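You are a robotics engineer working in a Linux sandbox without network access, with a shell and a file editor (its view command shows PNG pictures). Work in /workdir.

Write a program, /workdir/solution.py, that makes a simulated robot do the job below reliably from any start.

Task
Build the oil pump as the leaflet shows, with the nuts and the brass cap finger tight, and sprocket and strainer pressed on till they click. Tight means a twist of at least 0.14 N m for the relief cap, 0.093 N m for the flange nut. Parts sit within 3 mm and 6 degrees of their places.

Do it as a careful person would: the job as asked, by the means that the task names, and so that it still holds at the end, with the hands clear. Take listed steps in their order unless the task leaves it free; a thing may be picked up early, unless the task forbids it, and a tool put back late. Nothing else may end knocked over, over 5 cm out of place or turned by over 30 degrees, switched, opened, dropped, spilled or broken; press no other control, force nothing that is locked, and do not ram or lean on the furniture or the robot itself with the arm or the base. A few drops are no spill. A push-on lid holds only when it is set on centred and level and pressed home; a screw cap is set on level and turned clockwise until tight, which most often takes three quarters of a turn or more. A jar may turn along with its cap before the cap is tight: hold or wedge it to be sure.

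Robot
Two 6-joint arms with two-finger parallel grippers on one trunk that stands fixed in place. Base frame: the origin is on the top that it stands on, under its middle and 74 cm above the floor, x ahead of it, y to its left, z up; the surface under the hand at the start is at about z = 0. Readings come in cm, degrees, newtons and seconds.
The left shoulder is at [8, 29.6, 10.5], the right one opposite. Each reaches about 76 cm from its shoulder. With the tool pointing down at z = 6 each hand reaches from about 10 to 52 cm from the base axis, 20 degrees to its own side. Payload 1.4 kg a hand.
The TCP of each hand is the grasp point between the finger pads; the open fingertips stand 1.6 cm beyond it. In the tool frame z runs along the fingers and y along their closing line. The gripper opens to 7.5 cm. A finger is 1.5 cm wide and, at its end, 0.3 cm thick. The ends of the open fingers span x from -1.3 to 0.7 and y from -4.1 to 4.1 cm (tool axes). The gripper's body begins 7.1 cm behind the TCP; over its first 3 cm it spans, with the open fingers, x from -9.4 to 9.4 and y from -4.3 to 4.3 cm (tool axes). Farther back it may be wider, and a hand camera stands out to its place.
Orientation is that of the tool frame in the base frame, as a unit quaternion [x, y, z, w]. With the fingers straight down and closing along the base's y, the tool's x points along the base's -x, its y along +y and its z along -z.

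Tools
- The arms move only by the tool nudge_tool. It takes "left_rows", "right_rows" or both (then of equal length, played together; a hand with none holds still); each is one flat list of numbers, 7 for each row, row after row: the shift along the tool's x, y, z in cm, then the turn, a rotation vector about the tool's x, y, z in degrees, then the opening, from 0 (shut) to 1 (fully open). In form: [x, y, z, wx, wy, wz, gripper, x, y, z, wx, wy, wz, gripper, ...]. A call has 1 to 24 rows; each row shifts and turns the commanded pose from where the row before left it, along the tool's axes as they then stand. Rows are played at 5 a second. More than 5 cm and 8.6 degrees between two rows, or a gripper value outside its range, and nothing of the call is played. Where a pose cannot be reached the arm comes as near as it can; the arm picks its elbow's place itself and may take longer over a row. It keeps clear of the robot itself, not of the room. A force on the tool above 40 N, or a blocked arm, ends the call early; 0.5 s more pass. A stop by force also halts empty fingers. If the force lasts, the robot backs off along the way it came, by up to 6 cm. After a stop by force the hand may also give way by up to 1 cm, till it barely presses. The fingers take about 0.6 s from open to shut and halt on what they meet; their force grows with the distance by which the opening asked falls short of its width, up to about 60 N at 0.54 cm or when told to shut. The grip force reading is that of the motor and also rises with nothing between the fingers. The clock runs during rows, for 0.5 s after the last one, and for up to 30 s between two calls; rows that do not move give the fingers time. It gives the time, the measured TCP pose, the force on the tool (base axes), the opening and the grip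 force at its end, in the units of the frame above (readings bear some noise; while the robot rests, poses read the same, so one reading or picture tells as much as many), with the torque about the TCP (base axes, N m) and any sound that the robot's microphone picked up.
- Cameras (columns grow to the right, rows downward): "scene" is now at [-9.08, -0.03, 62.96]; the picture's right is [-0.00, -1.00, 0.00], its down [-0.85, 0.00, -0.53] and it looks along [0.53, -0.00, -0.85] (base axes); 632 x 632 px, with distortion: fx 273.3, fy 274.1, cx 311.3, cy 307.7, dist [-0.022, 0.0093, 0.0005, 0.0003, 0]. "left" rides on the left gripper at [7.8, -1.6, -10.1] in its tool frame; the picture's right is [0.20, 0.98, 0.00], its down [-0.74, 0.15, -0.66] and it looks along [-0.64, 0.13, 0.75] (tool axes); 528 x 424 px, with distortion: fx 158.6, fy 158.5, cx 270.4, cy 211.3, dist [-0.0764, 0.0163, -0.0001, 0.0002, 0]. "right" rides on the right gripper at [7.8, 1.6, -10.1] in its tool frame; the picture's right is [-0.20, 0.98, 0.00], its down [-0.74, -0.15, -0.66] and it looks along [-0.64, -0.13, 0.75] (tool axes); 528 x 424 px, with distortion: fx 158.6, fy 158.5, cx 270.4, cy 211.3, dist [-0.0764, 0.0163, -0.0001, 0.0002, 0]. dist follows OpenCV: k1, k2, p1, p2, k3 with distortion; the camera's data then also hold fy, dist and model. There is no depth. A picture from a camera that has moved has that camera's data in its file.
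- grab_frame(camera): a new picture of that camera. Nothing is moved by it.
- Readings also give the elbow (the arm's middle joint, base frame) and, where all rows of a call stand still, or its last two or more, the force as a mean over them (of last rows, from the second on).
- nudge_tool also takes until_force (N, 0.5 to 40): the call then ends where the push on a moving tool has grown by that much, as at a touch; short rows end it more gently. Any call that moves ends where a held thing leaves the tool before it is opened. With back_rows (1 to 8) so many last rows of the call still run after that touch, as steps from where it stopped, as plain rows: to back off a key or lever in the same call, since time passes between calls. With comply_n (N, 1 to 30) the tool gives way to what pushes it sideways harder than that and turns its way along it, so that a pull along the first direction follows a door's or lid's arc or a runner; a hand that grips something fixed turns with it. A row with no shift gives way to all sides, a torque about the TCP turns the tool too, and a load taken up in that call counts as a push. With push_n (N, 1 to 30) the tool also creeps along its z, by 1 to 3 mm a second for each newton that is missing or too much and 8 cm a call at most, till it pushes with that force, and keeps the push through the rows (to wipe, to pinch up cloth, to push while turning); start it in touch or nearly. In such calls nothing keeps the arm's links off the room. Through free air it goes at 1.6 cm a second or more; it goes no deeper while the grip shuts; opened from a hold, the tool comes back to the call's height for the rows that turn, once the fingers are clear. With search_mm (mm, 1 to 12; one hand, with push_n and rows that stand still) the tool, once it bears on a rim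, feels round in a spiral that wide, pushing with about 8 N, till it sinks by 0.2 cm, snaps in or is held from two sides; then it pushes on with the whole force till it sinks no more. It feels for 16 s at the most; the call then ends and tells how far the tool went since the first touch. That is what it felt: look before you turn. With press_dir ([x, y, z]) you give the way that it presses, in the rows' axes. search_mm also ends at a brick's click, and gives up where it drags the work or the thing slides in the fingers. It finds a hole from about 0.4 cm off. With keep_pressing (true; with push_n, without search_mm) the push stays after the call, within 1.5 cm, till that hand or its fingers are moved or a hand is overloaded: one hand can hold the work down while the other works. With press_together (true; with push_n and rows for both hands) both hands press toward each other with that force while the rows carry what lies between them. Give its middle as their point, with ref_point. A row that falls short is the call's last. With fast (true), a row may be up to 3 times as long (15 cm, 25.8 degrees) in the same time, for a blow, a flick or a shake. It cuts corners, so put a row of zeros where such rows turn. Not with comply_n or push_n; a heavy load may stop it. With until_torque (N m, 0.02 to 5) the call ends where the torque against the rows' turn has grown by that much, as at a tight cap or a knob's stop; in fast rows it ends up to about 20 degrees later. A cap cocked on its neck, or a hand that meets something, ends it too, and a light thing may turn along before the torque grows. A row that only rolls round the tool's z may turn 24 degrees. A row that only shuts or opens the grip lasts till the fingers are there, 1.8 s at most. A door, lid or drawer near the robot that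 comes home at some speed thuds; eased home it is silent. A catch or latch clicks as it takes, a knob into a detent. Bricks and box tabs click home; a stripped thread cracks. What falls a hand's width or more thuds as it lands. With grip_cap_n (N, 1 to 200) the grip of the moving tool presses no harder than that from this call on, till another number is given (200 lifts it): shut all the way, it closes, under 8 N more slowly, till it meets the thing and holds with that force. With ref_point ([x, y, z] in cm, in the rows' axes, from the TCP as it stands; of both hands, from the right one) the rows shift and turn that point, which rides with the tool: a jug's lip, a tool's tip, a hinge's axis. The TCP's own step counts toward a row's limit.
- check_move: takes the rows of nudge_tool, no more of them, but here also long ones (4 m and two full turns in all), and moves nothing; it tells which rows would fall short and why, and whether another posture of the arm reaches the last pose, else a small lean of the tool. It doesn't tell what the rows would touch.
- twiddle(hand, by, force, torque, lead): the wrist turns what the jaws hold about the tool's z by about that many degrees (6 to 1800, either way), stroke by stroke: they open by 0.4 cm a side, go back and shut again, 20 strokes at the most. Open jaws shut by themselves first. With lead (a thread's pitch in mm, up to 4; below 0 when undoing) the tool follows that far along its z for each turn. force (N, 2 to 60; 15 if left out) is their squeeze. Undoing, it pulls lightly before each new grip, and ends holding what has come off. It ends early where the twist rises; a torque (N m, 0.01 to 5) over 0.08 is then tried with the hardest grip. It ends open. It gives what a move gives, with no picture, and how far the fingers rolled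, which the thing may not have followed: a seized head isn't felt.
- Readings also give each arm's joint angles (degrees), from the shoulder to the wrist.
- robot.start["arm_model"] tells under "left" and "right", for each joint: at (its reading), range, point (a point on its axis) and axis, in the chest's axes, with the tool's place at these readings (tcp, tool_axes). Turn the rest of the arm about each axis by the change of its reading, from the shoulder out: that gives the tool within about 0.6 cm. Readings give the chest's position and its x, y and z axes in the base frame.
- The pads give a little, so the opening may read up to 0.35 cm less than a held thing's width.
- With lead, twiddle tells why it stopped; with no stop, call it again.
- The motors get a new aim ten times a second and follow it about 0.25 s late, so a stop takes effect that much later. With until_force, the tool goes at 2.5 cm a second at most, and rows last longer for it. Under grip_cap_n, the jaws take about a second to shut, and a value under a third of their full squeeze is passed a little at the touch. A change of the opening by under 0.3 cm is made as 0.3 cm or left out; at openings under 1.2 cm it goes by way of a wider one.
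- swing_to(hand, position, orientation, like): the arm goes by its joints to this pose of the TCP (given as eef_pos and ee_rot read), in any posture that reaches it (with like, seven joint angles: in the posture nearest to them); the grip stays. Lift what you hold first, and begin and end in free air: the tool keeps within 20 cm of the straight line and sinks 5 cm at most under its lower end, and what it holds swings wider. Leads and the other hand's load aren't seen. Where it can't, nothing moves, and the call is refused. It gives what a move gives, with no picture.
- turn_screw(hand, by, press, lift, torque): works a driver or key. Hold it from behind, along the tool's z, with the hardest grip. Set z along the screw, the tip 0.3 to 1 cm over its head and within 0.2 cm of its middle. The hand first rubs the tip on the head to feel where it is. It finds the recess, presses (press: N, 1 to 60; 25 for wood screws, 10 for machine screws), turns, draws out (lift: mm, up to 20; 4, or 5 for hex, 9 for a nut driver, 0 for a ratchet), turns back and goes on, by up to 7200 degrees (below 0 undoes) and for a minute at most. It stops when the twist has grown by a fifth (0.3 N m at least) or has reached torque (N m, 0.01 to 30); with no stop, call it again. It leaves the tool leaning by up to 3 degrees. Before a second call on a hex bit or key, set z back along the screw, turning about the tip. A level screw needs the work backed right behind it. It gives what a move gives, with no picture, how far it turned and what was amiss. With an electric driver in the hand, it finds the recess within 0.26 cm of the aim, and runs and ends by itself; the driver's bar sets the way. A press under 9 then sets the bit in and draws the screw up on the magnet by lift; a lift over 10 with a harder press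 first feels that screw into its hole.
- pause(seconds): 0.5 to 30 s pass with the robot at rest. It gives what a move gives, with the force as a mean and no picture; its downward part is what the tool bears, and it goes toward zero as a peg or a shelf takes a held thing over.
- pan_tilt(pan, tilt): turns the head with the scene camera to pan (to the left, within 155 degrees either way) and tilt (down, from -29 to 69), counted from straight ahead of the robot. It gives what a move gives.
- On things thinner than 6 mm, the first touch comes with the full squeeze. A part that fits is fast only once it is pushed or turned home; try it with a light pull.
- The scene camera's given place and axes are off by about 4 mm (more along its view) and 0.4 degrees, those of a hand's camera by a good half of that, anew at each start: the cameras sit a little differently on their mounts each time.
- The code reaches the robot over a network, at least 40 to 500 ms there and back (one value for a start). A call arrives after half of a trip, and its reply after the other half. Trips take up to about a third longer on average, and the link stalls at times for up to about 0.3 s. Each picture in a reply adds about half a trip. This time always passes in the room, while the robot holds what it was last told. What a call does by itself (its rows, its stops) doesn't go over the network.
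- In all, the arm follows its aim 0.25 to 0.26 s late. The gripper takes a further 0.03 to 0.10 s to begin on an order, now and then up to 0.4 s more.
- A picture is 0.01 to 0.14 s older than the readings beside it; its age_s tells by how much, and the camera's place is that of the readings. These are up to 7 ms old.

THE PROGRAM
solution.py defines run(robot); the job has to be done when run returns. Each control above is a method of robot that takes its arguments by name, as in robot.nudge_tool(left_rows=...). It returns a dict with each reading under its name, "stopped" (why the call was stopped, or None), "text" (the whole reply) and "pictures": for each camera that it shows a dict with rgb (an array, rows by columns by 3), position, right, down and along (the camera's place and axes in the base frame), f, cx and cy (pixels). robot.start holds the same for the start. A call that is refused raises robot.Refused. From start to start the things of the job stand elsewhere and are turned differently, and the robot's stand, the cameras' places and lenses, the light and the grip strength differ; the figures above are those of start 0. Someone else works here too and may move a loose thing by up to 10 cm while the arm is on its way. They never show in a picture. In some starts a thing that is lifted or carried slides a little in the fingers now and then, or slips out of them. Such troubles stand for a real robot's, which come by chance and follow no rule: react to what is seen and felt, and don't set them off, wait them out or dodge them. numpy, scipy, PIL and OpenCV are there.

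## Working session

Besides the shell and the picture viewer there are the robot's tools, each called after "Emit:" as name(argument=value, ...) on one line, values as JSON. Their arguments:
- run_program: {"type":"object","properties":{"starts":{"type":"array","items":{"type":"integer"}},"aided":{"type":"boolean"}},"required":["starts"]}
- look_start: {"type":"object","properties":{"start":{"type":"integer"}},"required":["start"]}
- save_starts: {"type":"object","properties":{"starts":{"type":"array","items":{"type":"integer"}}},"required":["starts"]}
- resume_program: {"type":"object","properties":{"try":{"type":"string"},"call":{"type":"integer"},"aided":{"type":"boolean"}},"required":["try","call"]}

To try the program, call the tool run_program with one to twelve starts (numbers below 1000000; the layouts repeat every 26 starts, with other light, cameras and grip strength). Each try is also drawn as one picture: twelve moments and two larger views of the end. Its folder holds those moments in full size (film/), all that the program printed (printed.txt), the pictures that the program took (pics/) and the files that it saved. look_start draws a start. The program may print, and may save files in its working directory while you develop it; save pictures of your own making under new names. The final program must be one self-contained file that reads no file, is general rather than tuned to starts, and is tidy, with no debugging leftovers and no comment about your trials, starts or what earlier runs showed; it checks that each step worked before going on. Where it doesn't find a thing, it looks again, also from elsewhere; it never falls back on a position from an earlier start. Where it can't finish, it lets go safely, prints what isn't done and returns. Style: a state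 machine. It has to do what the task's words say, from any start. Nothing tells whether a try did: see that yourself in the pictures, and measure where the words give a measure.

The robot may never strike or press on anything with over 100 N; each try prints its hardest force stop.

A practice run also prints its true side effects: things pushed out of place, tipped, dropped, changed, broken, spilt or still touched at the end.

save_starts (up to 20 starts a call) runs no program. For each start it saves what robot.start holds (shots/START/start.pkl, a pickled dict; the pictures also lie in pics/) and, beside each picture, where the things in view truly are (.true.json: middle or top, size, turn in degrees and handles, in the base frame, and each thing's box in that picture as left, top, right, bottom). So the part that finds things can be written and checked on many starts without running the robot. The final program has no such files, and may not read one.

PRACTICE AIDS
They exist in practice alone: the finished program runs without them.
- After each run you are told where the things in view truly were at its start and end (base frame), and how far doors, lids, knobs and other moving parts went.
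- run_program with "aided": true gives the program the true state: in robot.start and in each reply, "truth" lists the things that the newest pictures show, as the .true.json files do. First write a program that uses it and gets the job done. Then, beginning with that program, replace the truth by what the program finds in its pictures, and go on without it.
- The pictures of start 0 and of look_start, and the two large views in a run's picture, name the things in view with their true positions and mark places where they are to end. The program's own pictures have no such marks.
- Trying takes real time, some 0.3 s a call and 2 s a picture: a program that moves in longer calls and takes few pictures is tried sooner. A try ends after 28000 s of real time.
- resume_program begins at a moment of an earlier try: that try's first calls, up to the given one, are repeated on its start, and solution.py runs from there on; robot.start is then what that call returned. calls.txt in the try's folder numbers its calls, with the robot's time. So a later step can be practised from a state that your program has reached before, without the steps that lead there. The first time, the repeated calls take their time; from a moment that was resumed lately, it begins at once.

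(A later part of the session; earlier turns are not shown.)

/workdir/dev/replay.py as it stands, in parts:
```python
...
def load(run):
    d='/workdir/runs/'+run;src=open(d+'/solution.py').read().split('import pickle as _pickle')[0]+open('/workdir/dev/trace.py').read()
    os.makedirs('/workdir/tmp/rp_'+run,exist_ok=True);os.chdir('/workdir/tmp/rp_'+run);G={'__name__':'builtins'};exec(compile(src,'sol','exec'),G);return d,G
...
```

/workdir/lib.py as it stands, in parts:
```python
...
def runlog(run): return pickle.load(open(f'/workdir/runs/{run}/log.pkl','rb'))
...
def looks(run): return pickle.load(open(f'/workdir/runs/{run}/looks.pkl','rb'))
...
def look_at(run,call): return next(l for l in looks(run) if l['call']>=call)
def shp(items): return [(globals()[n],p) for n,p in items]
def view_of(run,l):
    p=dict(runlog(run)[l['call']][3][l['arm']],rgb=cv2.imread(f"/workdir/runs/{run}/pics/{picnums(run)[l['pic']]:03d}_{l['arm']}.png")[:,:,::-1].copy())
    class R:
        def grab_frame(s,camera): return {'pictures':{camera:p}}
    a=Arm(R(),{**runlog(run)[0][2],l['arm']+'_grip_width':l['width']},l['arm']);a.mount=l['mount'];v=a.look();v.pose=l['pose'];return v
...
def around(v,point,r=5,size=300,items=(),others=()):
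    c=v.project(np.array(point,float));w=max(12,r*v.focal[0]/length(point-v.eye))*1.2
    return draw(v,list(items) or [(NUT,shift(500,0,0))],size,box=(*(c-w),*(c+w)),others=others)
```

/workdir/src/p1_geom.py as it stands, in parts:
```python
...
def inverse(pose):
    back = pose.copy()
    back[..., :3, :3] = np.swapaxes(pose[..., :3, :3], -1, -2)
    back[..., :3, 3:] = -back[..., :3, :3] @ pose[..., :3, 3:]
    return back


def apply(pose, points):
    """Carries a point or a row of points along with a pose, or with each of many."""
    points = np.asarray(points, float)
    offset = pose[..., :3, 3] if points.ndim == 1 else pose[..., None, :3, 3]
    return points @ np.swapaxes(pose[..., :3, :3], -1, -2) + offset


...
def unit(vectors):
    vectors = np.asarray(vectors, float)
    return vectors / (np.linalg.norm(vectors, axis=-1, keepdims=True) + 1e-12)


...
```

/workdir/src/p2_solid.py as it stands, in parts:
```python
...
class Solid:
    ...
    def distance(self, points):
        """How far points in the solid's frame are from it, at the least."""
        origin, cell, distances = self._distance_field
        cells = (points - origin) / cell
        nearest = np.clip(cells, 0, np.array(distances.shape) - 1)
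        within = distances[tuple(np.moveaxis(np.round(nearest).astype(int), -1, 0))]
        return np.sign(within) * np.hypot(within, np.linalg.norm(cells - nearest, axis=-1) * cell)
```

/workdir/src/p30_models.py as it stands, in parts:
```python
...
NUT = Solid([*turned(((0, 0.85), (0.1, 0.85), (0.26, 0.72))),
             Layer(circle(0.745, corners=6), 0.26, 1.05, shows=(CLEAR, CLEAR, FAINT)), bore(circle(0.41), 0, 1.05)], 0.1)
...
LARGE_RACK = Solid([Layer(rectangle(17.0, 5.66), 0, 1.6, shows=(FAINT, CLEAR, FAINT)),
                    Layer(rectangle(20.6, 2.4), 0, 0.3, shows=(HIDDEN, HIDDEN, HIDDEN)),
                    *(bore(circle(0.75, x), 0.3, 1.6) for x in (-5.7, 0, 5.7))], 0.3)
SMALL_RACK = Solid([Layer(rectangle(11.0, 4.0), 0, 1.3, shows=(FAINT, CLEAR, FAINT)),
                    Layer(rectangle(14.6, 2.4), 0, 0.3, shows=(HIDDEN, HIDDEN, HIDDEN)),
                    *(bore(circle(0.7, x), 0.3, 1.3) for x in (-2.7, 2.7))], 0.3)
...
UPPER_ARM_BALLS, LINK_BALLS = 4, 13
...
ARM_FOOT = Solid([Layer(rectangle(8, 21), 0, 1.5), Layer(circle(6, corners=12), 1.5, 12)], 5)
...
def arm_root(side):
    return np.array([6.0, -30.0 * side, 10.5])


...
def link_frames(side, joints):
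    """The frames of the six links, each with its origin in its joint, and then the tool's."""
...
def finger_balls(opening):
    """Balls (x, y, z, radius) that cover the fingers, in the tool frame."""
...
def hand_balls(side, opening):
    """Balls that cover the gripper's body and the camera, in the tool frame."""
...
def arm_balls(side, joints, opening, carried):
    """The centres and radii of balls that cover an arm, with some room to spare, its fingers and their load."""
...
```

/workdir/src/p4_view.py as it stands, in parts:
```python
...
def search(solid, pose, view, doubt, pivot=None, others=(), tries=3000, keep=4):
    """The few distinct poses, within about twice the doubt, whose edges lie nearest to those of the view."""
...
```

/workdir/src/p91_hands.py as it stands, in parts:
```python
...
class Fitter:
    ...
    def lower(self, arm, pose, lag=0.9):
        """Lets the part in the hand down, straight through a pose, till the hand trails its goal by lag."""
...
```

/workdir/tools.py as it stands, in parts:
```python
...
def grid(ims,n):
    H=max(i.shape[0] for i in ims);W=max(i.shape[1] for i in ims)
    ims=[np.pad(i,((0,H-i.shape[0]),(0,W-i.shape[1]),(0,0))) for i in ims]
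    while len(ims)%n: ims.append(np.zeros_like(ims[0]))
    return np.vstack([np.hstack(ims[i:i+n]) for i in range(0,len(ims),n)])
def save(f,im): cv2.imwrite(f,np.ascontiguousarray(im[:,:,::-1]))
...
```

```bash
cd /workdir && cat > tmp/sc.py <<'E'
from lib import *
d=pickle.load(open('runs/021_start0/self.pkl','rb'))
d=[(q,t) for q,t in d if 'at its end' not in t]
Q=np.array([q for q,t in d]+[[51,-18,139,71,103,-42]]);Y=np.array(["robot's body" in t for q,t in d]+[True])
side=-1
C,R=arm_balls(side,Q,3,np.zeros((0,4)))
ua=unit(C[:,1:2]-C[:,:1]);G=(np.linalg.norm(np.cross(C-C[:,:1],ua),axis=-1)-R-4.5)[:,LINK_BALLS:]
F=(ARM_FOOT.distance(C-arm_root(side)*(1,1,0))-R)[:,LINK_BALLS:]
g=G.min(1);f=F.min(1)
hb=np.vstack([hand_balls(side,3),finger_balls(3)])
for i in np.flatnonzero(Y&(np.minimum(g,f)>0)): print(Q[i].round(),g[i].round(1),hb[G[i].argmin()].round(1),f[i].round(1),hb[F[i].argmin()].round(1),(C[i,LINK_BALLS+G[i].argmin()]-arm_root(side)).round(1))
for h in (-2,0,2,4):
  for o in (0,2):
    P=apply(link_frames(side,Q)[0],(o,0,h))
    s=(np.linalg.norm(C-P[:,None],axis=-1)-R)[:,LINK_BALLS:].min(1)
    m=np.minimum(g,f)
    lim=s[Y&(m>0)].max()
    print(h,o,lim.round(1),np.sum(~Y&(m>0)&(s<lim)))
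E
python3 - < tmp/sc.py
```

```text
[-20.   3. 140.  79. 114. -74.] 0.7 [-9.  -2.7 -5.7  1.3] 0.5 [-9.  -2.7 -5.7  1.3] [ 8.2  2.7 -3.2]
[-20.   4. 144.  79. 131. -70.] 0.4 [-8.4 -2.8 -7.8  2. ] 0.6 [-8.4 -2.8 -7.8  2. ] [ 7.4  5.1 -2. ]
[-20.  15. 132.  86.  73.  21.] 1.3 [ 0.1  2.3 -2.7  0.6] 0.8 [0.  1.7 1.4 0.2] [ 8.2 -0.8 -0.4]
[-20. -22. 144.  81. 124. -39.] 0.4 [-3.4 -2.8 -7.8  2. ] 0.5 [-3.4 -2.8 -7.8  2. ] [5.8 6.  3.1]
[-20. -38. 142.  74. 103. -90.] 0.4 [-7.3 -2.7 -5.7  1.3] 0.4 [-8.4 -2.8 -7.8  2. ] [8.4 2.8 1.8]
[-20. -17. 138.  77.  66. -67.] 0.5 [ 0.5 -1.7  0.8  0.2] 0.7 [-0.4 -2.7 -5.7  1.3] [ 8.3 -0.8 -4.9]
[-20.  -7. 143.  78.  50.  12.] 0.9 [-0.9  2.8 -7.8  2. ] 0.3 [-0.9  2.8 -7.8  2. ] [ 9.1 -1.1  2.3]
[-20. -51. 138.  79. 113. -92.] 0.6 [-9.  -2.7 -5.7  1.3] 0.9 [-9.  -2.7 -5.7  1.3] [6.8 2.6 4.3]
[-20. -53. 136.  83.  87. 101.] 1.5 [-7.3  2.7 -5.7  1.3] 1.7 [-3.6  2.3 -2.7  0.6] [5.  3.6 6.3]
[-20. -52. 135.  86. 111. -34.] 1.3 [-0.4 -2.7 -5.7  1.3] 1.7 [-1.2 -2.3 -2.7  0.6] [1.8 4.9 6.9]
[-20. -27. 144.  81.  54.  28.] 0.3 [-0.9  2.8 -7.8  2. ] 0.1 [-3.4  2.8 -7.8  2. ] [ 6.9 -2.3  4.8]
[-20. -22. 138.  79. 117. -92.] 0.9 [-9.  -2.7 -5.7  1.3] 0.7 [-8.4 -2.8 -7.8  2. ] [8.  4.  1.3]
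[-20. -20. 147.  66.  82.  74.] 0.3 [-3.8  2.7 -5.7  1.3] 0.6 [-3.4  2.8 -7.8  2. ] [ 9.4  2.  -2.3]
[-20. -22. 147.  65.  79.  62.] 0.7 [-2.1  2.7 -5.7  1.3] 0.4 [-0.9  2.8 -7.8  2. ] [ 9.7  0.5 -1.6]
[ -20.  -57.  140.   73.   94. -117.] 0.8 [-9.  -2.7 -5.7  1.3] 1.1 [-9.  -2.7 -5.7  1.3] [7.1 0.4 4.7]
[-20.   1. 136.  80.  80.  51.] 1.5 [-1.5  1.8  0.1  0.2] 1.0 [-0.4  2.7 -5.7  1.3] [ 7.7 -1.6 -4.5]
[-20. -34. 143.  86. 128. -48.] 0.1 [-9.  -2.7 -5.7  1.3] 0.3 [-5.9 -2.8 -7.8  2. ] [6.9 5.3 0.5]
[ 51. -18. 139.  71. 103. -42.] 2.0 [-0.4 -2.7 -5.7  1.3] 1.8 [-0.4 -2.7 -5.7  1.3] [ 8.4 -5.5  1.1]
-2 0 8.9 53
-2 2 7.9 87
0 0 8.5 75
0 2 6.6 50
2 0 8.2 107
2 2 6.3 80
4 0 8.7 221
4 2 7.0 204
```

```bash
cd /workdir && grep -c "== SET_DOWN" runs/019*/trace.txt runs/020*/trace.txt | grep -v ":0"; cat tr; for r in 020_start62 020_start70; do grep -n "grasp\|SETBACK\|== SET_DOWN\|== SLIDE" runs/$r/trace.txt | cut -c1-210 | head -24; done
```

```text
runs/019_start2/trace.txt:1
runs/020_start53/trace.txt:1
runs/020_start59/trace.txt:1
runs/020_start63/trace.txt:6
runs/020_start70/trace.txt:2
runs/020_start74/trace.txt:1
#!/bin/bash
# tr RUN FROM TO [exclude-regex]
awk -F'[][ ]' -v a=$2 -v b=$3 '$2>=a && $2<=b' /workdir/runs/$1/trace.txt | grep -Ev "${4:-^$}|== (SEARCH|INSPECT|RECOVER)|(left|right) \[\]$" | sed -E 's/\.0([], ])/\1/g; s/, /,/g; s/ +/ /g; s/^\[([0-9]+) [0-9]+\]/\1/; s/(shaft gear|relief |flange |pump |drive |oil )//g; s/SETBACK Setback//; s/([[,( -])0\./\1./g'"; s/'//g" | cut -c1-${W:-170}
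21:[88 165]   grasp right lean 7.5 w 1.4 3.2 merit 5.76 q [53.0, 28.0, 84.0, 56.0, 90.0, 14.0] [40.0, 34.0, 72.0, 62.0, 90.0, 10.0] to [39.28, -3.43, 1.2]
39:[132 221]   grasp right lean 52.5 w 1.4 2.5 merit -2.54 q [77.0, 58.0, 53.0, 45.0, 121.0, -102.0] [33.0, -5.0, 137.0, -9.0, 79.0, -6.0] to [39.28, -6.63, 1.2]
54:[181 288]   grasp right lean 7.5 w 2.35 4.15 merit 2.82 q [64.0, 47.0, 58.0, 66.0, 95.0, 64.0] [41.0, 30.0, 76.0, 64.0, 83.0, -49.0] to [39.28, -5.03, 4.8]
69:[224 339]   grasp right lean 7.5 w 1.29 3.09 merit 4.17 q [10.0, 34.0, 83.0, 51.0, 92.0, 25.0] [43.0, 41.0, 59.0, 68.0, 90.0, 13.0] to [39.28, 0.17, 5.6]
108:[357 535]   grasp right lean 7.5 w 1.29 3.09 merit 4.54 q [-10.0, 41.0, 71.0, 56.0, 89.0, -2.0] [33.0, 35.0, 68.0, 64.0, 89.0, 3.0] to [42.78, -7.43, 5.6]
110:[366 548] !! SETBACK Setback the grip on the flange nut reads 1.59 cm instead of 1.29 cm ['take:1758']
115:[373 557]   grasp right lean 7.5 w 1.29 3.09 merit 4.49 q [19.0, -1.0, 129.0, 42.0, 93.0, 34.0] [33.0, 35.0, 68.0, 64.0, 89.0, 3.0] to [42.78, -7.43, 5.6]
151:[495 743]   grasp right lean 7.5 w 1.29 3.09 merit 4.57 q [-10.0, 41.0, 71.0, 55.0, 91.0, 9.0] [39.0, 21.0, 88.0, 58.0, 90.0, 9.0] to [35.78, -7.43, 5.6]
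189:[621 935]   grasp right lean 7.5 w 0.6 2.4 merit 4.55 q [-17.0, 38.0, 70.0, 59.0, 89.0, -1.0] [29.0, 22.0, 88.0, 57.0, 90.0, 14.0] to [39.28, -12.23, 2.6]
205:[662 989]   grasp right lean 7.5 w 1.2 3.0 merit 5.07 q [15.0, 21.0, 100.0, 46.0, 89.0, 0.0] [30.0, 22.0, 88.0, 57.0, 89.0, -0.0] to [39.28, -12.23, 4.6]
220:[701 1034]   grasp right lean 7.5 w 2.63 4.43 merit 5.19 q [21.0, -20.0, 143.0, 47.0, 95.0, 50.0] [29.0, 22.0, 90.0, 57.0, 90.0, 14.0] to [39.28, -12.23, 4.83]
251:[800 1181]   grasp left lean 15.0 w 2.16 3.96 merit 3.9 q [11.0, 35.0, 81.0, 46.0, 88.0, 4.0] [45.0, 40.0, 57.0, 66.0, 88.0, 2.0] to [39.28, -3.43, 7.1]
273:[845 1238]   grasp left lean 67.5 w 4.8 6.6 merit 0.4 q [-9.0, 34.0, 86.0, 65.0, 90.0, -15.0] [38.0, 13.0, 121.0, -24.0, 82.0, -1.0] to [45.28, -2.63, 3.3]
60:[150 295]   grasp left lean 7.5 w 1.4 3.2 merit 5.71 q [-50.0, 37.0, 70.0, 65.0, 90.0, -15.0] [-18.0, 20.0, 93.0, 59.0, 91.0, -4.0] to [39.04, 42.09, 1.2]
65:[161 326] !! SETBACK Setback the left arm: stopped in row 4 (left hand): the held thing left the tool; the commanded pose is now the measured one ['set_in:1851', 'travel:1372', 'follow:1147', '_play:1168']
120:[280 589]   grasp left lean 7.5 w 1.4 3.2 merit 5.8 q [-51.0, 38.0, 69.0, 66.0, 93.0, 8.0] [-18.0, 21.0, 93.0, 59.0, 91.0, -4.0] to [39.04, 42.09, 1.2]
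136:[323 652]   grasp left lean 37.5 w 1.4 3.2 merit -5.14 q [-66.0, 34.0, 95.0, 46.0, 33.0, -45.0] [10.0, 28.0, 99.0, 67.0, 127.0, -68.0] to [39.03, 38.89, 1.2]
247:[551 947] !! SETBACK Setback the short shaft gear does not go in ['set_in:1869']
249:[553 951] == SET_DOWN short shaft gear
255:[571 980]   grasp left lean 60.0 w 1.4 3.2 merit -4.78 q [-67.0, 32.0, 98.0, 57.0, 58.0, 113.0] [-15.0, -20.0, 155.0, -15.0, 88.0, -2.0] to [39.03, 38.89, 1.2]
273:[639 1079] !! SETBACK Setback the left arm: stopped in row 1 (left hand): the force on the tool passed its limit at 47 N (the readings are from after the stop); the commanded pose  ['set_in:1861', 'lower:17
275:[641 1082] == SET_DOWN short shaft gear
281:[666 1121]   grasp left lean 60.0 w 1.4 3.2 merit -4.28 q [-66.0, 33.0, 96.0, 58.0, 59.0, 113.0] [-15.0, -20.0, 155.0, -15.0, 88.0, -2.0] to [39.03, 38.89, 1.2]
309:[744 1235] !! SETBACK Setback there is no pump cover to be gripped where it was seen []
362:[854 1454]   grasp left lean 30.0 w 2.35 4.15 merit -4.68 q [-16.0, 58.0, 50.0, 65.0, 122.0, -102.0] [5.0, 17.0, 107.0, 59.0, 122.0, -84.0] to [39.03, 40.49, 4.8]
364:[856 1462] !! SETBACK Setback the pump cover is no longer where it was seen ['take:1750', 'find_again:1726']
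371:[863 1475]   grasp left lean 39.89 w 0.0 0.0 merit -2.23 q [-34.0, 47.0, 64.0, 28.0, 93.0, 0.0] [-29.0, 34.0, 87.0, 18.0, 96.0, 4.0] to [52.33, 57.89, 0.01]
372:[863 1475] == SLIDE pump cover
382:[878 1502]   grasp left lean 30.0 w 2.35 4.15 merit -5.94 q [-18.0, 62.0, 44.0, 68.0, 122.0, -102.0] [5.0, 17.0, 107.0, 59.0, 122.0, -84.0] to [39.03, 40.49, 4.8]
397:[919 1561]   grasp left lean 7.5 w 1.29 3.09 merit 4.38 q [54.0, 12.0, 114.0, 47.0, 88.0, -25.0] [-24.0, 23.0, 87.0, 63.0, 91.0, -9.0] to [39.05, 45.69, 5.6]
435:[1058 1794]   grasp left lean 7.5 w 1.29 3.09 merit 4.57 q [50.0, -1.0, 129.0, 44.0, 91.0, -4.0] [-10.0, 25.0, 83.0, 64.0, 90.0, -11.0] to [42.52, 38.08, 5.6]
514:[1274 2168] !! SETBACK Setback the flange nut is not to be found []
557:[1366 2339] !! SETBACK Setback the flange nut is not to be found []
593:[1446 2494]   grasp left lean 37.5 w 1.29 3.09 merit 2.55 q [22.0, 4.0, 130.0, 9.0, 103.0, 15.0] [-13.0, -17.0, 135.0, 24.0, 92.0, 1.0] to [35.52, 38.11, 5.6]
596:[1454 2507] !! SETBACK Setback the left arm: stopped in row 1 (left hand): the force on the tool passed its limit at 40 N (the readings are from after the stop); the commanded pose  ['take:1756', 'set_openi
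601:[1459 2513] !! SETBACK Setback there is no flange nut to be gripped where it was seen []
```

```bash
cd /workdir && cat dev/fake.py; cat dev/idf.py; grep -h -A1 "== CHECK" runs/019*/trace.txt runs/020*/trace.txt | python3 -c "
import sys,re,collections
d=collections.defaultdict(list);k=None
for l in sys.stdin:
    if '== CHECK' in l: k=l.split('CHECK')[1].strip()
    m=re.search(r'seated \[([^\]]*)\] (None|\((\d+), ([-\d.]+))',l)
    if m: d[k].append(f'{max(map(float,m[1].split(\",\")))}/{m[3]}/{m[4]}')
for k,v in d.items(): print(k,*v[:14])"
```

```text
"""Offline run of the state machine with an ideal robot and perfect sight: tests planning and routes."""
import sys,os; os.environ['OMP_NUM_THREADS']=os.environ['OPENBLAS_NUM_THREADS']='1'; sys.path.insert(0,'/workdir')
import lib,time,traceback
from lib import *
KN={k.name:k for k in KINDS}
def layout(s):
    f=f'tmp/layout{s}.pkl'
    if not os.path.exists(f):
        V=views(survey_run(s));v=View(V[10][1]);o=V[10][2]
        for h in SIDE:
            a=Arm(None,o,h); v.leave_out(*a.balls_at(a.joints,7.5))
        B=find_body(v);L=find_leaflet(v,B);tr=[]
        for t in all_truth(survey_run(s)):
            if t['name'] in KN and sum(u['name']==t['name'] for u in tr)<(3 if 'nut' in t['name'] else 1): tr.append(t)
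        pickle.dump((B,L,tr),open(f,'wb'))
    return pickle.load(open(f,'rb'))
def true_thing(t,rng):
    k=KN[t['name']]; tilt=t['tilt'] if t['tilt']>5 else 0
    T=turn_z(t['yaw'] if not tilt else rng.uniform(0,360))@turn_y(tilt)@turn_z(k.period/2*(tilt>0))@shift(-k.solid.middle)
    return Thing(k.solid,shift(*t['centre'][:2],-apply(T,k.solid.corners)[:,2].min())@T,k)
class Robot:
    class Refused(Exception): pass
    def __init__(s,n): s.start=pickle.load(open(f'shots/{n}/start.pkl','rb'))
ROWS=[0];SLIDE=Fitter.slide
def play(a,path,options): a.aim=path[-1]; a.q=path[-1]; ROWS[0]+=len(path)+2
Arm._play=play
j0=Arm.joints.fget
Arm.joints=property(lambda a: a.q if hasattr(a,'q') else j0(a))
Arm.width=property(lambda a: a.opening if a.opening else getattr(a,'w',0))
def one(arg):
    s,seed,mod=arg; rng=np.random.default_rng(seed*100+s); B,L,tr=layout(s); out=[]; lib.print=lambda *a: out.append(' '.join(map(str,a)))
    job=Job(Robot(s)); b=job.bench; t0=time.time(); ROWS[0]=0
    for a in b.arms: a.errors[:11]+=rng.normal(size=11)*ERROR_SPREAD[:11]*(seed>0)
    def ready(j):
        for a in b.arms: a.aim=a.q=PARKED
        b.body=Thing(BODY,B); b.fixed+=[b.body,Thing(LEAFLET,L),*(Thing(r,B@p) for r,p in RACKS)]; b.bounds.append(Thing(BACK_WALL,B))
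        for t in tr:
            for i in range(200):
                u=dict(t)
                if mod: u['centre']=np.array(t['centre'])+rng.normal(size=3)*5
                if mod==2 and t['name'].split()[-1] in ('gear','piston','spring','cap') and rng.random()<.4: u['tilt']=rng.choice([x for x in KN[t['name']].tilts if 0<x<180])
                th=true_thing(u,rng)
                if b.room_at(th.balls()[:,:3]).min()>(1 if mod else 0) and b.in_workplace(th.middle) and (not mod or (min(length(th.middle-arm_root(x)) for x in (1,-1))<62 and apply(inverse(L),th.middle)[1]<5)): break
            b.loose.append(th)
        for a in b.arms:
            eyes=[]
            while len(eyes)<3 and job.lookout.face(b.body.middle,[a],eyes): eyes.append((a.pose@a.mount)[:3,3])
            d=[round(length(e-b.body.middle)) for e in eyes]
            if len(d)<3 or max(d)>25: out.append(f'{a.name} body views {d}')
        for th in list(b.loose): insp_(job.lookout,th.middle,b.arms)
        job.to_do=[st for i,st in enumerate(STEPS) if sum(x.kind is st.kind for x in STEPS[:i+1])<=sum(t.kind is st.kind for t in b.loose) and not (st.kind is SHORT and not any(t.kind is LONG for t in b.loose))]
        return State.SEARCH
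    def insp_(l,place,arms,kinds=()):
        arm=l.face(place,arms)
        if not arm: out.append(f'no view {place.round()}'); return None,[]
        l.face(place,[arm],[(arm.pose@arm.mount)[:3,3]])
        return arm,[t for t in b.loose if length(t.middle-place)<2]
    def take(f,t,g):
        a=g.arm;a.opening=g.opening;b.travel(a,backed_off(t.pose@g.tool));a.move(t.pose@g.tool);a.w=g.width;a.opening=0
        if g.merit<-3 or g.target[2,3]<.1 or length(g.target[:2,3]-B[:2,3])>8: out.append(f"{t.kind.name.split()[-2 if 'gear' in t.kind.name else -1]} {t.middle[:2].round()} tilt {tilt_of(t.pose):.0f} {a.name[0]} m{g.merit:.1f} {'RELAY' if length(g.target[:2,3]-B[:2,3])>8 else ''}")
        t.pose=inverse(g.tool);b.loose.remove(t);a.load=t;a.move(shift(0,0,2)@a.goal)
    def set_in(f,a,st,seat):
        b.travel(a,shift(0,0,st.clear+.8-st.home)@seat@inverse(a.load.pose));a.move(shift(0,0,st.rest-st.home)@seat@inverse(a.load.pose));a.move(shift(0,0,st.rest-st.home)@seat@turn_z(-st.first_turn)@inverse(a.load.pose));a.heard_click=True
    def screw(f,st,t,seat):
        g,lo,hi=choose_turning(b,t,seat);a=g.arm;a.opening=g.opening;lean=180-tilt_of(g.tool)
        if hi-lo<130 or lean>16: out.append(f'screw span {hi-lo} lean {lean:.0f}')
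        b.travel(a,shift(0,0,3)@seat@turn_z(hi-5)@g.tool);a.move(*(seat@turn_z(np.linspace(hi-5,lo+5,12))@g.tool));t.pose=seat;f.let_go(a,t,g.opening-.6);return g
    Job.get_ready=ready;Lookout.inspect=insp_;Lookout.search=lambda *a:None;Fitter.take=take;Fitter.set_in=set_in;Fitter.screw=screw
    Fitter.see_seated=lambda f,a,t,*x: Fit(t.pose,1,100,None);Fitter.look_at_load=lambda *a:None;Arm.look=lambda a:None;Fitter.lower=lambda f,a,p,*x:a.move(p@inverse(a.load.pose))
    Arm.bear_down=lambda a,*x: None;Arm.settle=lambda *a,**k:None
    def slide(f,t,g): out.append(f'SLIDE {t.kind.name} {t.middle[:2].round()} by {(g.target-t.pose)[:2,3].round()} q{g.arm.joints_at(t.pose@g.tool).round()}');SLIDE(f,t,g)
    Fitter.slide=slide
    rec=Job.recover
    def recover(j):
        ts=[t for t in b.loose if j.to_do and t.kind is j.step.kind]
        if ts: out[-1]+=f' {ts[0].middle[:2].round()} tilt {tilt_of(ts[0].pose):.0f} room {b.room_at(ts[0].balls()[:,:3],ts[0]).min():.1f}'
        for a in b.arms: a.load=None;a.aim=a.q=PARKED
        if j.to_do and j.to_do.pop(0).kind is LONG: b.fixed.append(Thing(LONG_GEAR,B@shift(-1.6,0,1.2),LONG))
        b.setbacks=0
        return State.SEARCH if j.to_do else State.DONE
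    Job.recover=recover
    try: job.run()
    except Exception: out.append(traceback.format_exc())
    Job.recover=rec
    return f'{s}/{seed} B{B[:2,3].round()} n{len(tr)} {time.time()-t0:.0f}s {ROWS[0]//5}s: '+' | '.join(o for o in out if o!='The pump is built.').replace('Setback in ','!').replace('to be gripped where it was seen','')
if __name__=='__main__':
    from multiprocessing import Pool
    seed,mod=int(sys.argv[1]),int(sys.argv[2]); ss=[int(x) for x in sys.argv[3:]] or range(26)
    for r in Pool(2).imap(one,[(s,seed,mod) for s in ss]): print(r,flush=True)
import sys,re; sys.path.insert(0,'/workdir')
import lib
from lib import *
@lru_cache(None)
def inspections(run):
    out={};prev=0
    for m in re.finditer(r'\[(\d+) \d+\]   inspect \[(.*?), (.*?)\] (left|right)',open(f'/workdir/runs/{run}/trace.txt').read()):
        c=int(m[1]);out[c]=np.array([float(m[2]),float(m[3]),1.2]),[l for l in looks(run) if prev<l['call']<=c and l['by'][-1]=='inspect'];prev=c
    return out
def case(run,call,r=6):
    place,ls=inspections(run)[call];kinds=[k for k in KINDS if any(s.kind is k for s in STEPS[-ls[0]['todo']:])]
    vs=[view_of(run,l) for l in ls]; DBG.clear(); sh=shp(ls[-1]['fixed'])
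    ps=find_parts(vs,place,INSPECTED_RADIUS,kinds,sh)
    print(run,call,[round(length(v.eye-place)) for v in vs],[(p.kind.name,p.middle.round(1),round(p.support,2)) for p in ps]); print('   ',sorted([d for d in DBG if d],key=lambda d:-d[-1])[:3])
    ims=[around(v,place,r,260,[p.shape for p in ps],sh) for v in (vs[0],vs[-1])]
    v=vs[0];old=v.rgb;m=hidden_by(v,sh,.35);v.rgb=(np.array([(150,150,150),(220,180,0),(255,0,0),(0,90,0)],np.uint8)[v.foreground]//(1+2*m[...,None])).astype(np.uint8);ims.append(around(v,place,r,260));v.rgb=old
    return ims
if __name__=='__main__':
    a=sys.argv[1:];ims=[]
    for x in a:
        if '_' in x: run=x
        else: ims+=case(run,int(x))
    save('/workdir/tmp/v.png',grid(ims,6))
long shaft gear 0.76/194/1.22 0.84/180/1.21 0.69/209/1.2 0.6/234/1.15 0.76/218/1.2 0.72/234/1.18 0.61/232/1.17 0.74/221/1.16 0.69/205/1.23 0.65/214/1.19 0.62/201/1.21 0.66/195/1.15 0.76/197/1.18
short shaft gear 0.74/194/1.18 0.75/157/1.22 0.78/145/1.25 0.77/150/1.2 0.66/290/1.3 0.58/76/0.92 0.72/182/1.15 0.81/None/None 0.6/183/1.17 0.58/183/1.28 0.63/180/1.19 0.75/143/1.23
pump cover 0.64/337/4.82 0.69/337/4.82 0.65/321/4.74 0.7/313/4.74 0.76/341/4.77 0.56/330/4.74 0.78/331/4.76 0.74/288/4.81 0.67/331/4.75 0.56/338/4.74 0.69/391/4.83
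flange nut 0.56/109/5.63 0.53/111/5.61 0.59/110/5.62 0.6/115/5.55 0.59/111/5.57 0.64/111/5.58 0.7/109/5.6 0.64/117/5.58 0.7/110/5.64 0.76/87/5.66 0.7/115/5.65 0.63/116/5.67 0.72/108/5.62 0.69/119/5.61
relief piston 0.61/53/2.7 0.57/48/2.51 0.59/50/2.53 0.59/48/2.58 0.56/50/2.52 0.67/52/2.61 0.46/54/2.57 0.27/None/None
relief spring 0.69/91/4.58 0.77/86/4.43 0.65/85/4.37 0.66/85/4.46 0.77/90/4.55 0.73/89/4.53 0.66/91/4.6 0.75/89/4.52 0.71/86/4.38
relief cap 0.66/114/4.73 0.87/102/4.65 0.77/114/4.76 0.75/132/4.73 0.83/132/4.71 0.65/102/4.69 0.56/102/4.65
drive sprocket 0.55/305/7.09 0.64/305/7.09 0.57/267/7.12 0.57/307/7.08 0.46/299/7.09 0.58/305/7.12 0.49/270/7.14 0.37/None/None
oil strainer 0.61/262/3.35 0.61/231/3.38 0.61/273/3.37 0.71/207/3.33 0.62/125/3.31 0.86/112/3.27
```

```bash
cd /workdir && grep -A1 "== CHECK" runs/019*/trace.txt runs/020*/trace.txt | grep None | cut -c1-200; python3 - <<'E'
from lib import *
# lag during lower() calls in set_down
import re
for run in ('020_start63','020_start70','020_start53'):
    tr=open(f'runs/{run}/trace.txt').read().split('\n')
    for i,l in enumerate(tr):
        if '== SET_DOWN' in l:
            print(run,*[x[:150] for x in tr[i:i+4] if 'lowered' in x or 'SET_DOWN' in x])
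E
```

```text
runs/020_start70/trace.txt-[740 1228]    seated [0.8, 0.81] None ('T', [39.0, 38.4, 3.6], 9.0, 0)
runs/020_start74/trace.txt-[762 1079]    seated [0.27, 0.27] None ('T', [36.6, 9.8, 4.7], 120.0, 2)
runs/020_start74/trace.txt-[941 1309]    seated [0.37, 0.37] None ('T', [42.9, 16.0, 7.8], -150.0, 0)
020_start63 [870 1242] == SET_DOWN oil strainer
020_start63 [873 1248] == SET_DOWN oil strainer [883 1260]    lowered [0.42, 1.54, 3.99] -> [0.42, 1.54, 3.99, 6.37, -2.45, -0.72] [-1.3, -0.9, 12.0, 0.03]
020_start63 [931 1317] == SET_DOWN oil strainer
020_start63 [934 1323] == SET_DOWN oil strainer [944 1336]    lowered [0.28, 1.54, 3.86] -> [0.28, 1.54, 3.86, 6.32, -2.08, 0.18] [-3.7, 3.4, 15.2, 0.01]
020_start63 [1014 1440] == SET_DOWN oil strainer
020_start63 [1017 1446] == SET_DOWN oil strainer [1027 1459]    lowered [0.66, 1.26, 3.78] -> [0.66, 1.26, 3.78, 4.76, -2.29, 0.44] [-1.4, -2.6, 13.2, -0.03]
020_start70 [553 951] == SET_DOWN short shaft gear [564 969]    lowered [-0.03, -0.02, 0.24] -> [0.05, -0.02, 0.12, -0.17, -0.43, 0.15] [-1.3, -0.1, 4.1, -0.02]
020_start70 [641 1082] == SET_DOWN short shaft gear [659 1109]    lowered [-0.06, 0.02, 0.2] -> [0.26, 0.1, -0.0, 0.66, -3.75, 0.51] [-0.8, -2.7, 3.8, 0.06]
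020_start53 [1381 1914] == SET_DOWN oil strainer [1395 1930]    lowered [-0.07, -0.14, 0.17] -> [0.5, 0.65, 0.13, 2.08, -2.42, 0.36] [0.7, 0.0, 2.9, 0.03]
```

```bash
cd /workdir && ./tr 020_start63 835 890 'bear ' ; ./tr 020_start74 735 762 'bear '; python3 - <<'E'
from lib import *
ims=[]
for run,c in (('020_start74',762),('020_start74',941),('020_start70',740),('020_start63',883)):
    l=[l for l in looks(run) if l['call']<=c][-1];v=view_of(run,l);sh=shp(l['fixed'])
    it=sh[-3]
    if l['load']: it=(globals()[l['load'][0]],l['pose']@inverse(l['mount'])@l['load'][1])
    ims.append(around(v,apply(it[1],it[0].middle),5 if not l['load'] else 9,380,[it],[s for s in sh if s is not it]))
save('tmp/v.png',grid(ims,4))
E
```

```text
842 took [.75,.75,.75,.75,.69] 4.62 slip [.1,-0,-.12]
842 == SET_IN strainer
845 inhand [.64,.64,.64] 4.62 [.05,.01,-.02,.01,.64,0]
851 inhand [.63,.62,.55] 4.62 [.01,0,-.02,.03,.06,-.02]
863 lowered [.01,.01,.38] -> [.21,.1,-1.45,.41,-1.37,-.01] [-4.4,-3,8.5,-.01]
864 inhand [.61,.62,.52] 4.62 [.02,-0,-.04,.08,1.05,-.08]
864 height 3.43 3.37 (T,[30,42.4,7.1],-74,0)
864 == PRESS strainer
868 SHORT left row 3 (row 3: the arm would meet the robots body; short by .5 cm and 1 degrees) [-25.1,-34.7,0,144,24,94.2,-.3]
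868 !!  the left arm: a move fell short [push:1800,bear_down:1209,follow:1147,_play:1168]
870 == SET_DOWN strainer
871 STOP stopped in row 14 (left hand): the force on the tool passed its limit at 41 N (the readings are from after the
871 !!  the left arm: stopped in row 14 (left hand): the force on the tool passed its limit at 41 N (the readings are from after the stop); the commanded pose [set_down:1
873 == SET_DOWN strainer
877 inhand [.2,.29,.29] 4.29 [-0,0,-0,-0,-.72,0]
883 lowered [.42,1.54,3.99] -> [.42,1.54,3.99,6.37,-2.45,-.72] [-1.3,-.9,12,.03]
890 inspect [6,76] left [(strainer,[7.16,76.31,1.52],75,.7)]
890 grasp left lean 52.5 w 4.8 5.4 merit .75 q [-105,49,64,64,65,57] [-24,-38,149,17,96,-0] to [29.63,42.16,3.3]
890 == TAKE strainer
735 inhand [.47,.49,.46] .46 [.04,-.01,.01,.03,.17,-.01]
746 lowered [.05,-0,.25] -> [.08,-.02,-1.16,-.63,-.72,.21] [2.9,-2,9.7,.04]
747 inhand [.58,.56,.55] .46 [-.01,0,-.01,-.02,-.04,0]
747 height 4.44 4.42 (T,[36.6,9.8,6.6],121,4)
758 inhand [.26,.34,.34] .47 [.01,0,-0,-.01,.02,0]
758 height 2.56 2.47 (T,[36.6,9.8,4.7],120,2)
758 == LET_GO piston
761 == CHECK piston
762 seated [.27,.27] None (T,[36.6,9.8,4.7],120,2)
```

View /workdir/tmp/v.png

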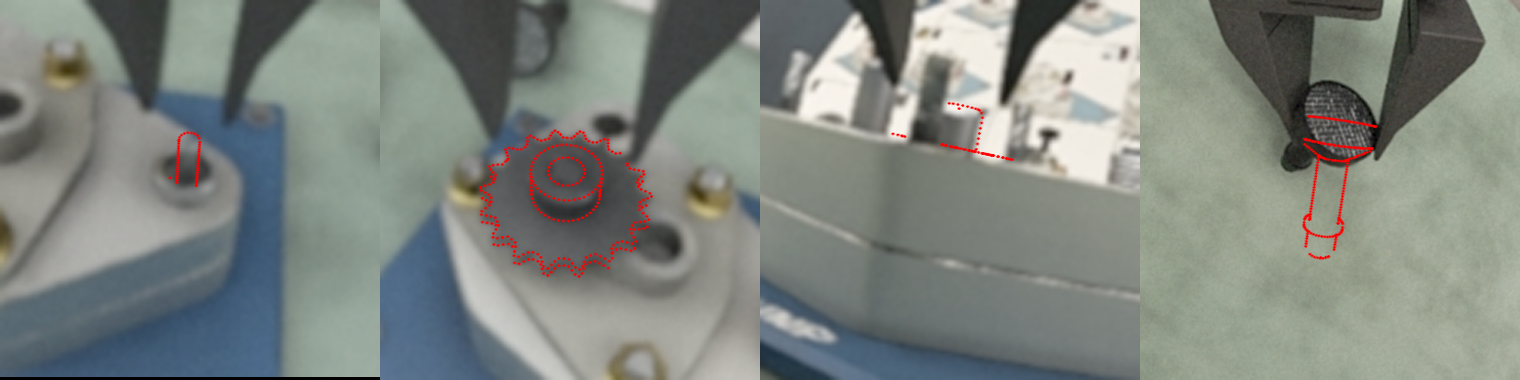

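```bash
cd /workdir && ./tr 020_start70 586 602 'bear '; python3 - <<'E'
from lib import *
ims=[]
run='020_start70'
for l in [l for l in looks(run) if 590<=l['call']<=600][:5]:
    v=view_of(run,l);sh=shp(l['fixed']);n=[s for s in shp([x for x in looks(run) if x['call']==595][0]['loose']) if s[0] is NUT] if any(x['call']==595 for x in looks(run)) else [s for s in shp(look_at(run,594)['loose']) if s[0] is NUT]
    print(l['call'],l['by'],n[0][1][:3,3])
    ims.append(around(v,n[0][1][:3,3],8,380,n+[s for s in sh if s[0] in (LARGE_RACK,SMALL_RACK)]))
save('tmp/v.png',grid(ims,4))
for c in range(593,598): print(c,runlog(run)[c][0],runlog(run)[c][2].get('left_eef_pos'),runlog(run)[c][2].get('left_grip_width'),runlog(run)[c][2].get('left_contact_force'))
E
```

```text
597 inhand [.59,.55,.57] 1.3 [.16,-.02,.04,.01,1.02,-.16]
597 ['set_in', 'set_in'] [24.28720032  7.48846871  0.00634124]Traceback (most recent call last):
  File "<stdin>", line 7, in <module>
  File "/workdir/lib.py", line 113, in around
    return draw(v,list(items) or [(NUT,shift(500,0,0))],size,box=(*(c-w),*(c+w)),others=others)
  File "/workdir/lib.py", line 16, in draw
    im=cv2.resize(gam(view.rgb[lo[1]:hi[1],lo[0]:hi[0]],g),None,fx=scale,fy=scale,interpolation=cv2.INTER_CUBIC)
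cv2.error: OpenCV(4.12.0) /io/opencv/modules/imgproc/src/resize.cpp:4208: error: (-215:Assertion failed) !ssize.empty() in function 'resize'
```

View /workdir/tmp/v.png

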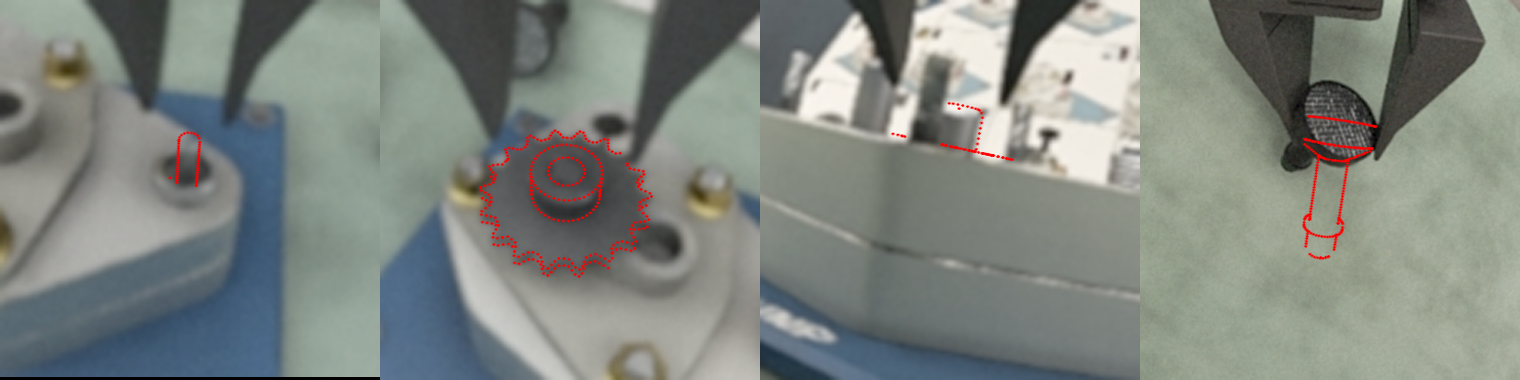

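```bash
cd /workdir && ./tr 020_start70 1440 1462 'bear '; python3 - <<'E'
from lib import *
ims=[]
run='020_start70'
L=[l for l in looks(run) if 1443<=l['call']<=1454]
n=[s for s in shp(L[-1]['loose']) if s[0] is NUT]
for l in L[-4:]:
    v=view_of(run,l);sh=shp(l['fixed'])
    print(l['call'],l['by'],n[0][1][:3,3])
    ims.append(around(v,n[0][1][:3,3],8,380,n+[s for s in sh if s[0] in (LARGE_RACK,SMALL_RACK)]))
save('tmp/v.png',grid(ims,4))
for c in range(1449,1456): print(c,runlog(run)[c][0],runlog(run)[c][2].get('left_eef_pos'),runlog(run)[c][2].get('left_grip_width'),runlog(run)[c][2].get('left_contact_force'))
E
```

```text
1442 inspect [41,24] left [(nut,[40.89,19,.53],0,.72)]
1446 inspect [41,19] left [(nut,[40.92,19.03,.51],0,.69)]
1446 grasp left lean 37.5 w 1.29 3.09 merit 2.55 q [22,4,130,9,103,15] [-13,-17,135,24,92,1] to [35.52,38.11,5.6]
1446 == TAKE nut
1454 STOP stopped in row 1 (left hand): the force on the tool passed its limit at 40 N (the readings are from after the 
1454 !!  the left arm: stopped in row 1 (left hand): the force on the tool passed its limit at 40 N (the readings are from after the stop); the commanded pose [take:1756,
1459 !!  there is no nut to be gripped where it was seen []
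1462 == FINISH nut
1444 ['inspect', 'inspect'] [40.9525567  18.95305831 -0.02357103]
1446 ['inspect', 'inspect'] [40.9525567  18.95305831 -0.02357103]
1448 ['take', 'take'] [40.9525567  18.95305831 -0.02357103]
1450 ['take', 'take'] [40.9525567  18.95305831 -0.02357103]
1449 nudge_tool [39.98, 18.22, 3.11] 3.05 [-2.9, 0.6, 0.3]
1450 grab_frame None None None
1451 nudge_tool [40.68, 18.56, 1.96] 3.05 [-1.5, 0.1, -0.6]
1452 nudge_tool [40.62, 18.44, 2.0] 3.05 [-0.6, 0.3, -0.1]
1453 nudge_tool [40.57, 18.4, 1.99] 3.05 [0.4, -0.6, -0.8]
1454 nudge_tool [40.81, 18.23, 2.48] 1.2 [3.4, -0.5, -1.0]
1455 nudge_tool [40.75, 18.32, 2.38] 1.2 [-0.7, 0.3, 0.6]
```

View /workdir/tmp/v.png

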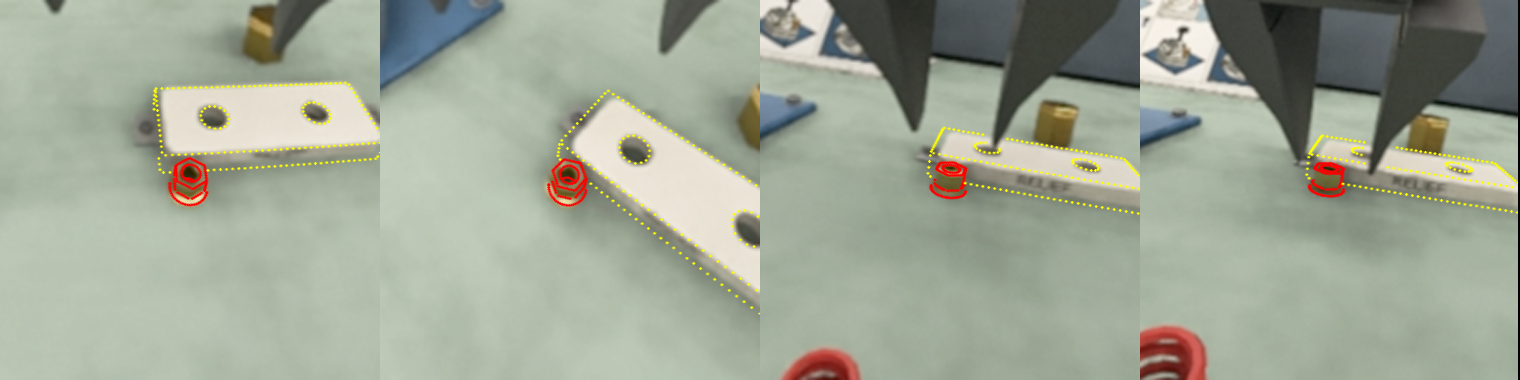

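```bash
cd /workdir && cat runs/019*/trace.txt runs/020*/trace.txt | python3 -c "
import sys,re,collections,numpy as np
d=collections.defaultdict(list);k=None;h=None
for l in sys.stdin:
    m=re.search(r' height ([-\d.]+) ([-\d.]+)',l)
    if m: h=float(m[1])
    if '== LET_GO' in l: d[l.split('LET_GO')[1].strip()].append(h)
for k,v in d.items(): print(k,sorted(v))"; grep -h "grip on" runs/019*/trace.txt runs/020*/trace.txt | cut -c1-110; grep -h "took" runs/019*/trace.txt runs/020*/trace.txt | sed -E 's/.*\] ([0-9.]+) slip.*/\1/' | sort -n | tr '\n' ' '
```

```text
long shaft gear [1.11, 1.13, 1.14, 1.15, 1.15, 1.17, 1.2, 1.2, 1.21, 1.22, 1.22, 1.24, 1.29]
short shaft gear [1.04, 1.12, 1.13, 1.16, 1.17, 1.19, 1.21, 1.21, 1.26, 1.31, 1.31, 1.37]
pump cover [4.76, 4.76, 4.77, 4.78, 4.79, 4.8, 4.82, 4.84, 4.84, 4.85, 4.91]
flange nut [5.82, 6.12, 6.17, 6.19, 6.2, 6.21, 6.23, 6.23, 6.24, 6.24, 6.25, 6.25, 6.26, 6.26, 6.27, 6.28, 6.29, 6.29, 6.3, 6.31, 6.31, 6.32, 6.33, 6.34, 6.35, 6.37, 6.37, 6.39, 6.39, 6.4, 6.41]
relief piston [2.43, 2.56, 2.56, 2.57, 2.59, 2.6, 2.61, 2.63, 2.63]
relief spring [4.4, 4.46, 4.48, 4.48, 4.51, 4.53, 4.6, 4.62, 4.74]
relief cap [5.05, 5.14, 5.16, 5.24, 5.32, 5.34, 5.37, 5.43, 5.45]
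drive sprocket [7.14, 7.2, 7.2, 7.22, 7.22, 7.28, 7.31, 7.31]
oil strainer [2.8, 3.35, 3.45, 3.45, 3.46, 3.48, 3.54]
[143 210] !! SETBACK Setback the grip on the short shaft gear reads 2.23 cm instead of 1.4 cm ['take:1676']
[256 344] !! SETBACK Setback the grip on the flange nut reads 1.6 cm instead of 1.29 cm ['take:1676']
[288 489] !! SETBACK Setback the grip on the long shaft gear reads 2.23 cm instead of 1.4 cm ['take:1676']
[1365 1893] !! SETBACK Setback the grip on the oil strainer reads 0.0 cm instead of 4.8 cm ['take:1758']
[366 548] !! SETBACK Setback the grip on the flange nut reads 1.59 cm instead of 1.29 cm ['take:1758']
[360 524] !! SETBACK Setback the grip on the flange nut reads 1.59 cm instead of 1.29 cm ['take:1758']
[376 548] !! SETBACK Setback the grip on the flange nut reads 1.58 cm instead of 1.29 cm ['take:1758']
[527 766] !! SETBACK Setback the grip on the flange nut reads 1.59 cm instead of 1.29 cm ['take:1758']
[542 787] !! SETBACK Setback the grip on the flange nut reads 1.57 cm instead of 1.29 cm ['take:1758']
[557 809] !! SETBACK Setback the grip on the flange nut reads 1.58 cm instead of 1.29 cm ['take:1758']
0.44 0.44 0.45 0.45 0.45 0.46 0.47 0.48 0.48 1.11 1.11 1.12 1.13 1.13 1.14 1.15 1.15 1.15 1.19 1.19 1.2 1.2 1.2 1.2 1.2 1.2 1.2 1.2 1.2 1.2 1.2 1.21 1.22 1.22 1.22 1.22 1.22 1.22 1.22 1.22 1.22 1.22 1.22 1.22 1.23 1.23 1.24 1.28 1.28 1.29 1.29 1.29 1.29 1.29 1.29 1.29 1.29 1.29 1.3 1.3 1.3 1.3 1.3 1.3 1.3 1.31 1.31 1.31 1.32 1.32 1.32 1.32 1.32 1.32 1.32 1.32 1.33 1.41 2.05 2.07 2.07 2.07 2.07 2.08 2.08 2.1 2.3 2.31 2.32 2.32 2.33 2.33 2.33 2.33 2.34 2.35 2.35 2.35 2.54 2.55 2.55 2.55 2.55 2.55 2.55 2.56 2.58 3.75 4.59 4.6 4.62 4.62 4.62 4.66 4.67 4.67 4.68 4.69 4.7 4.74 
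```

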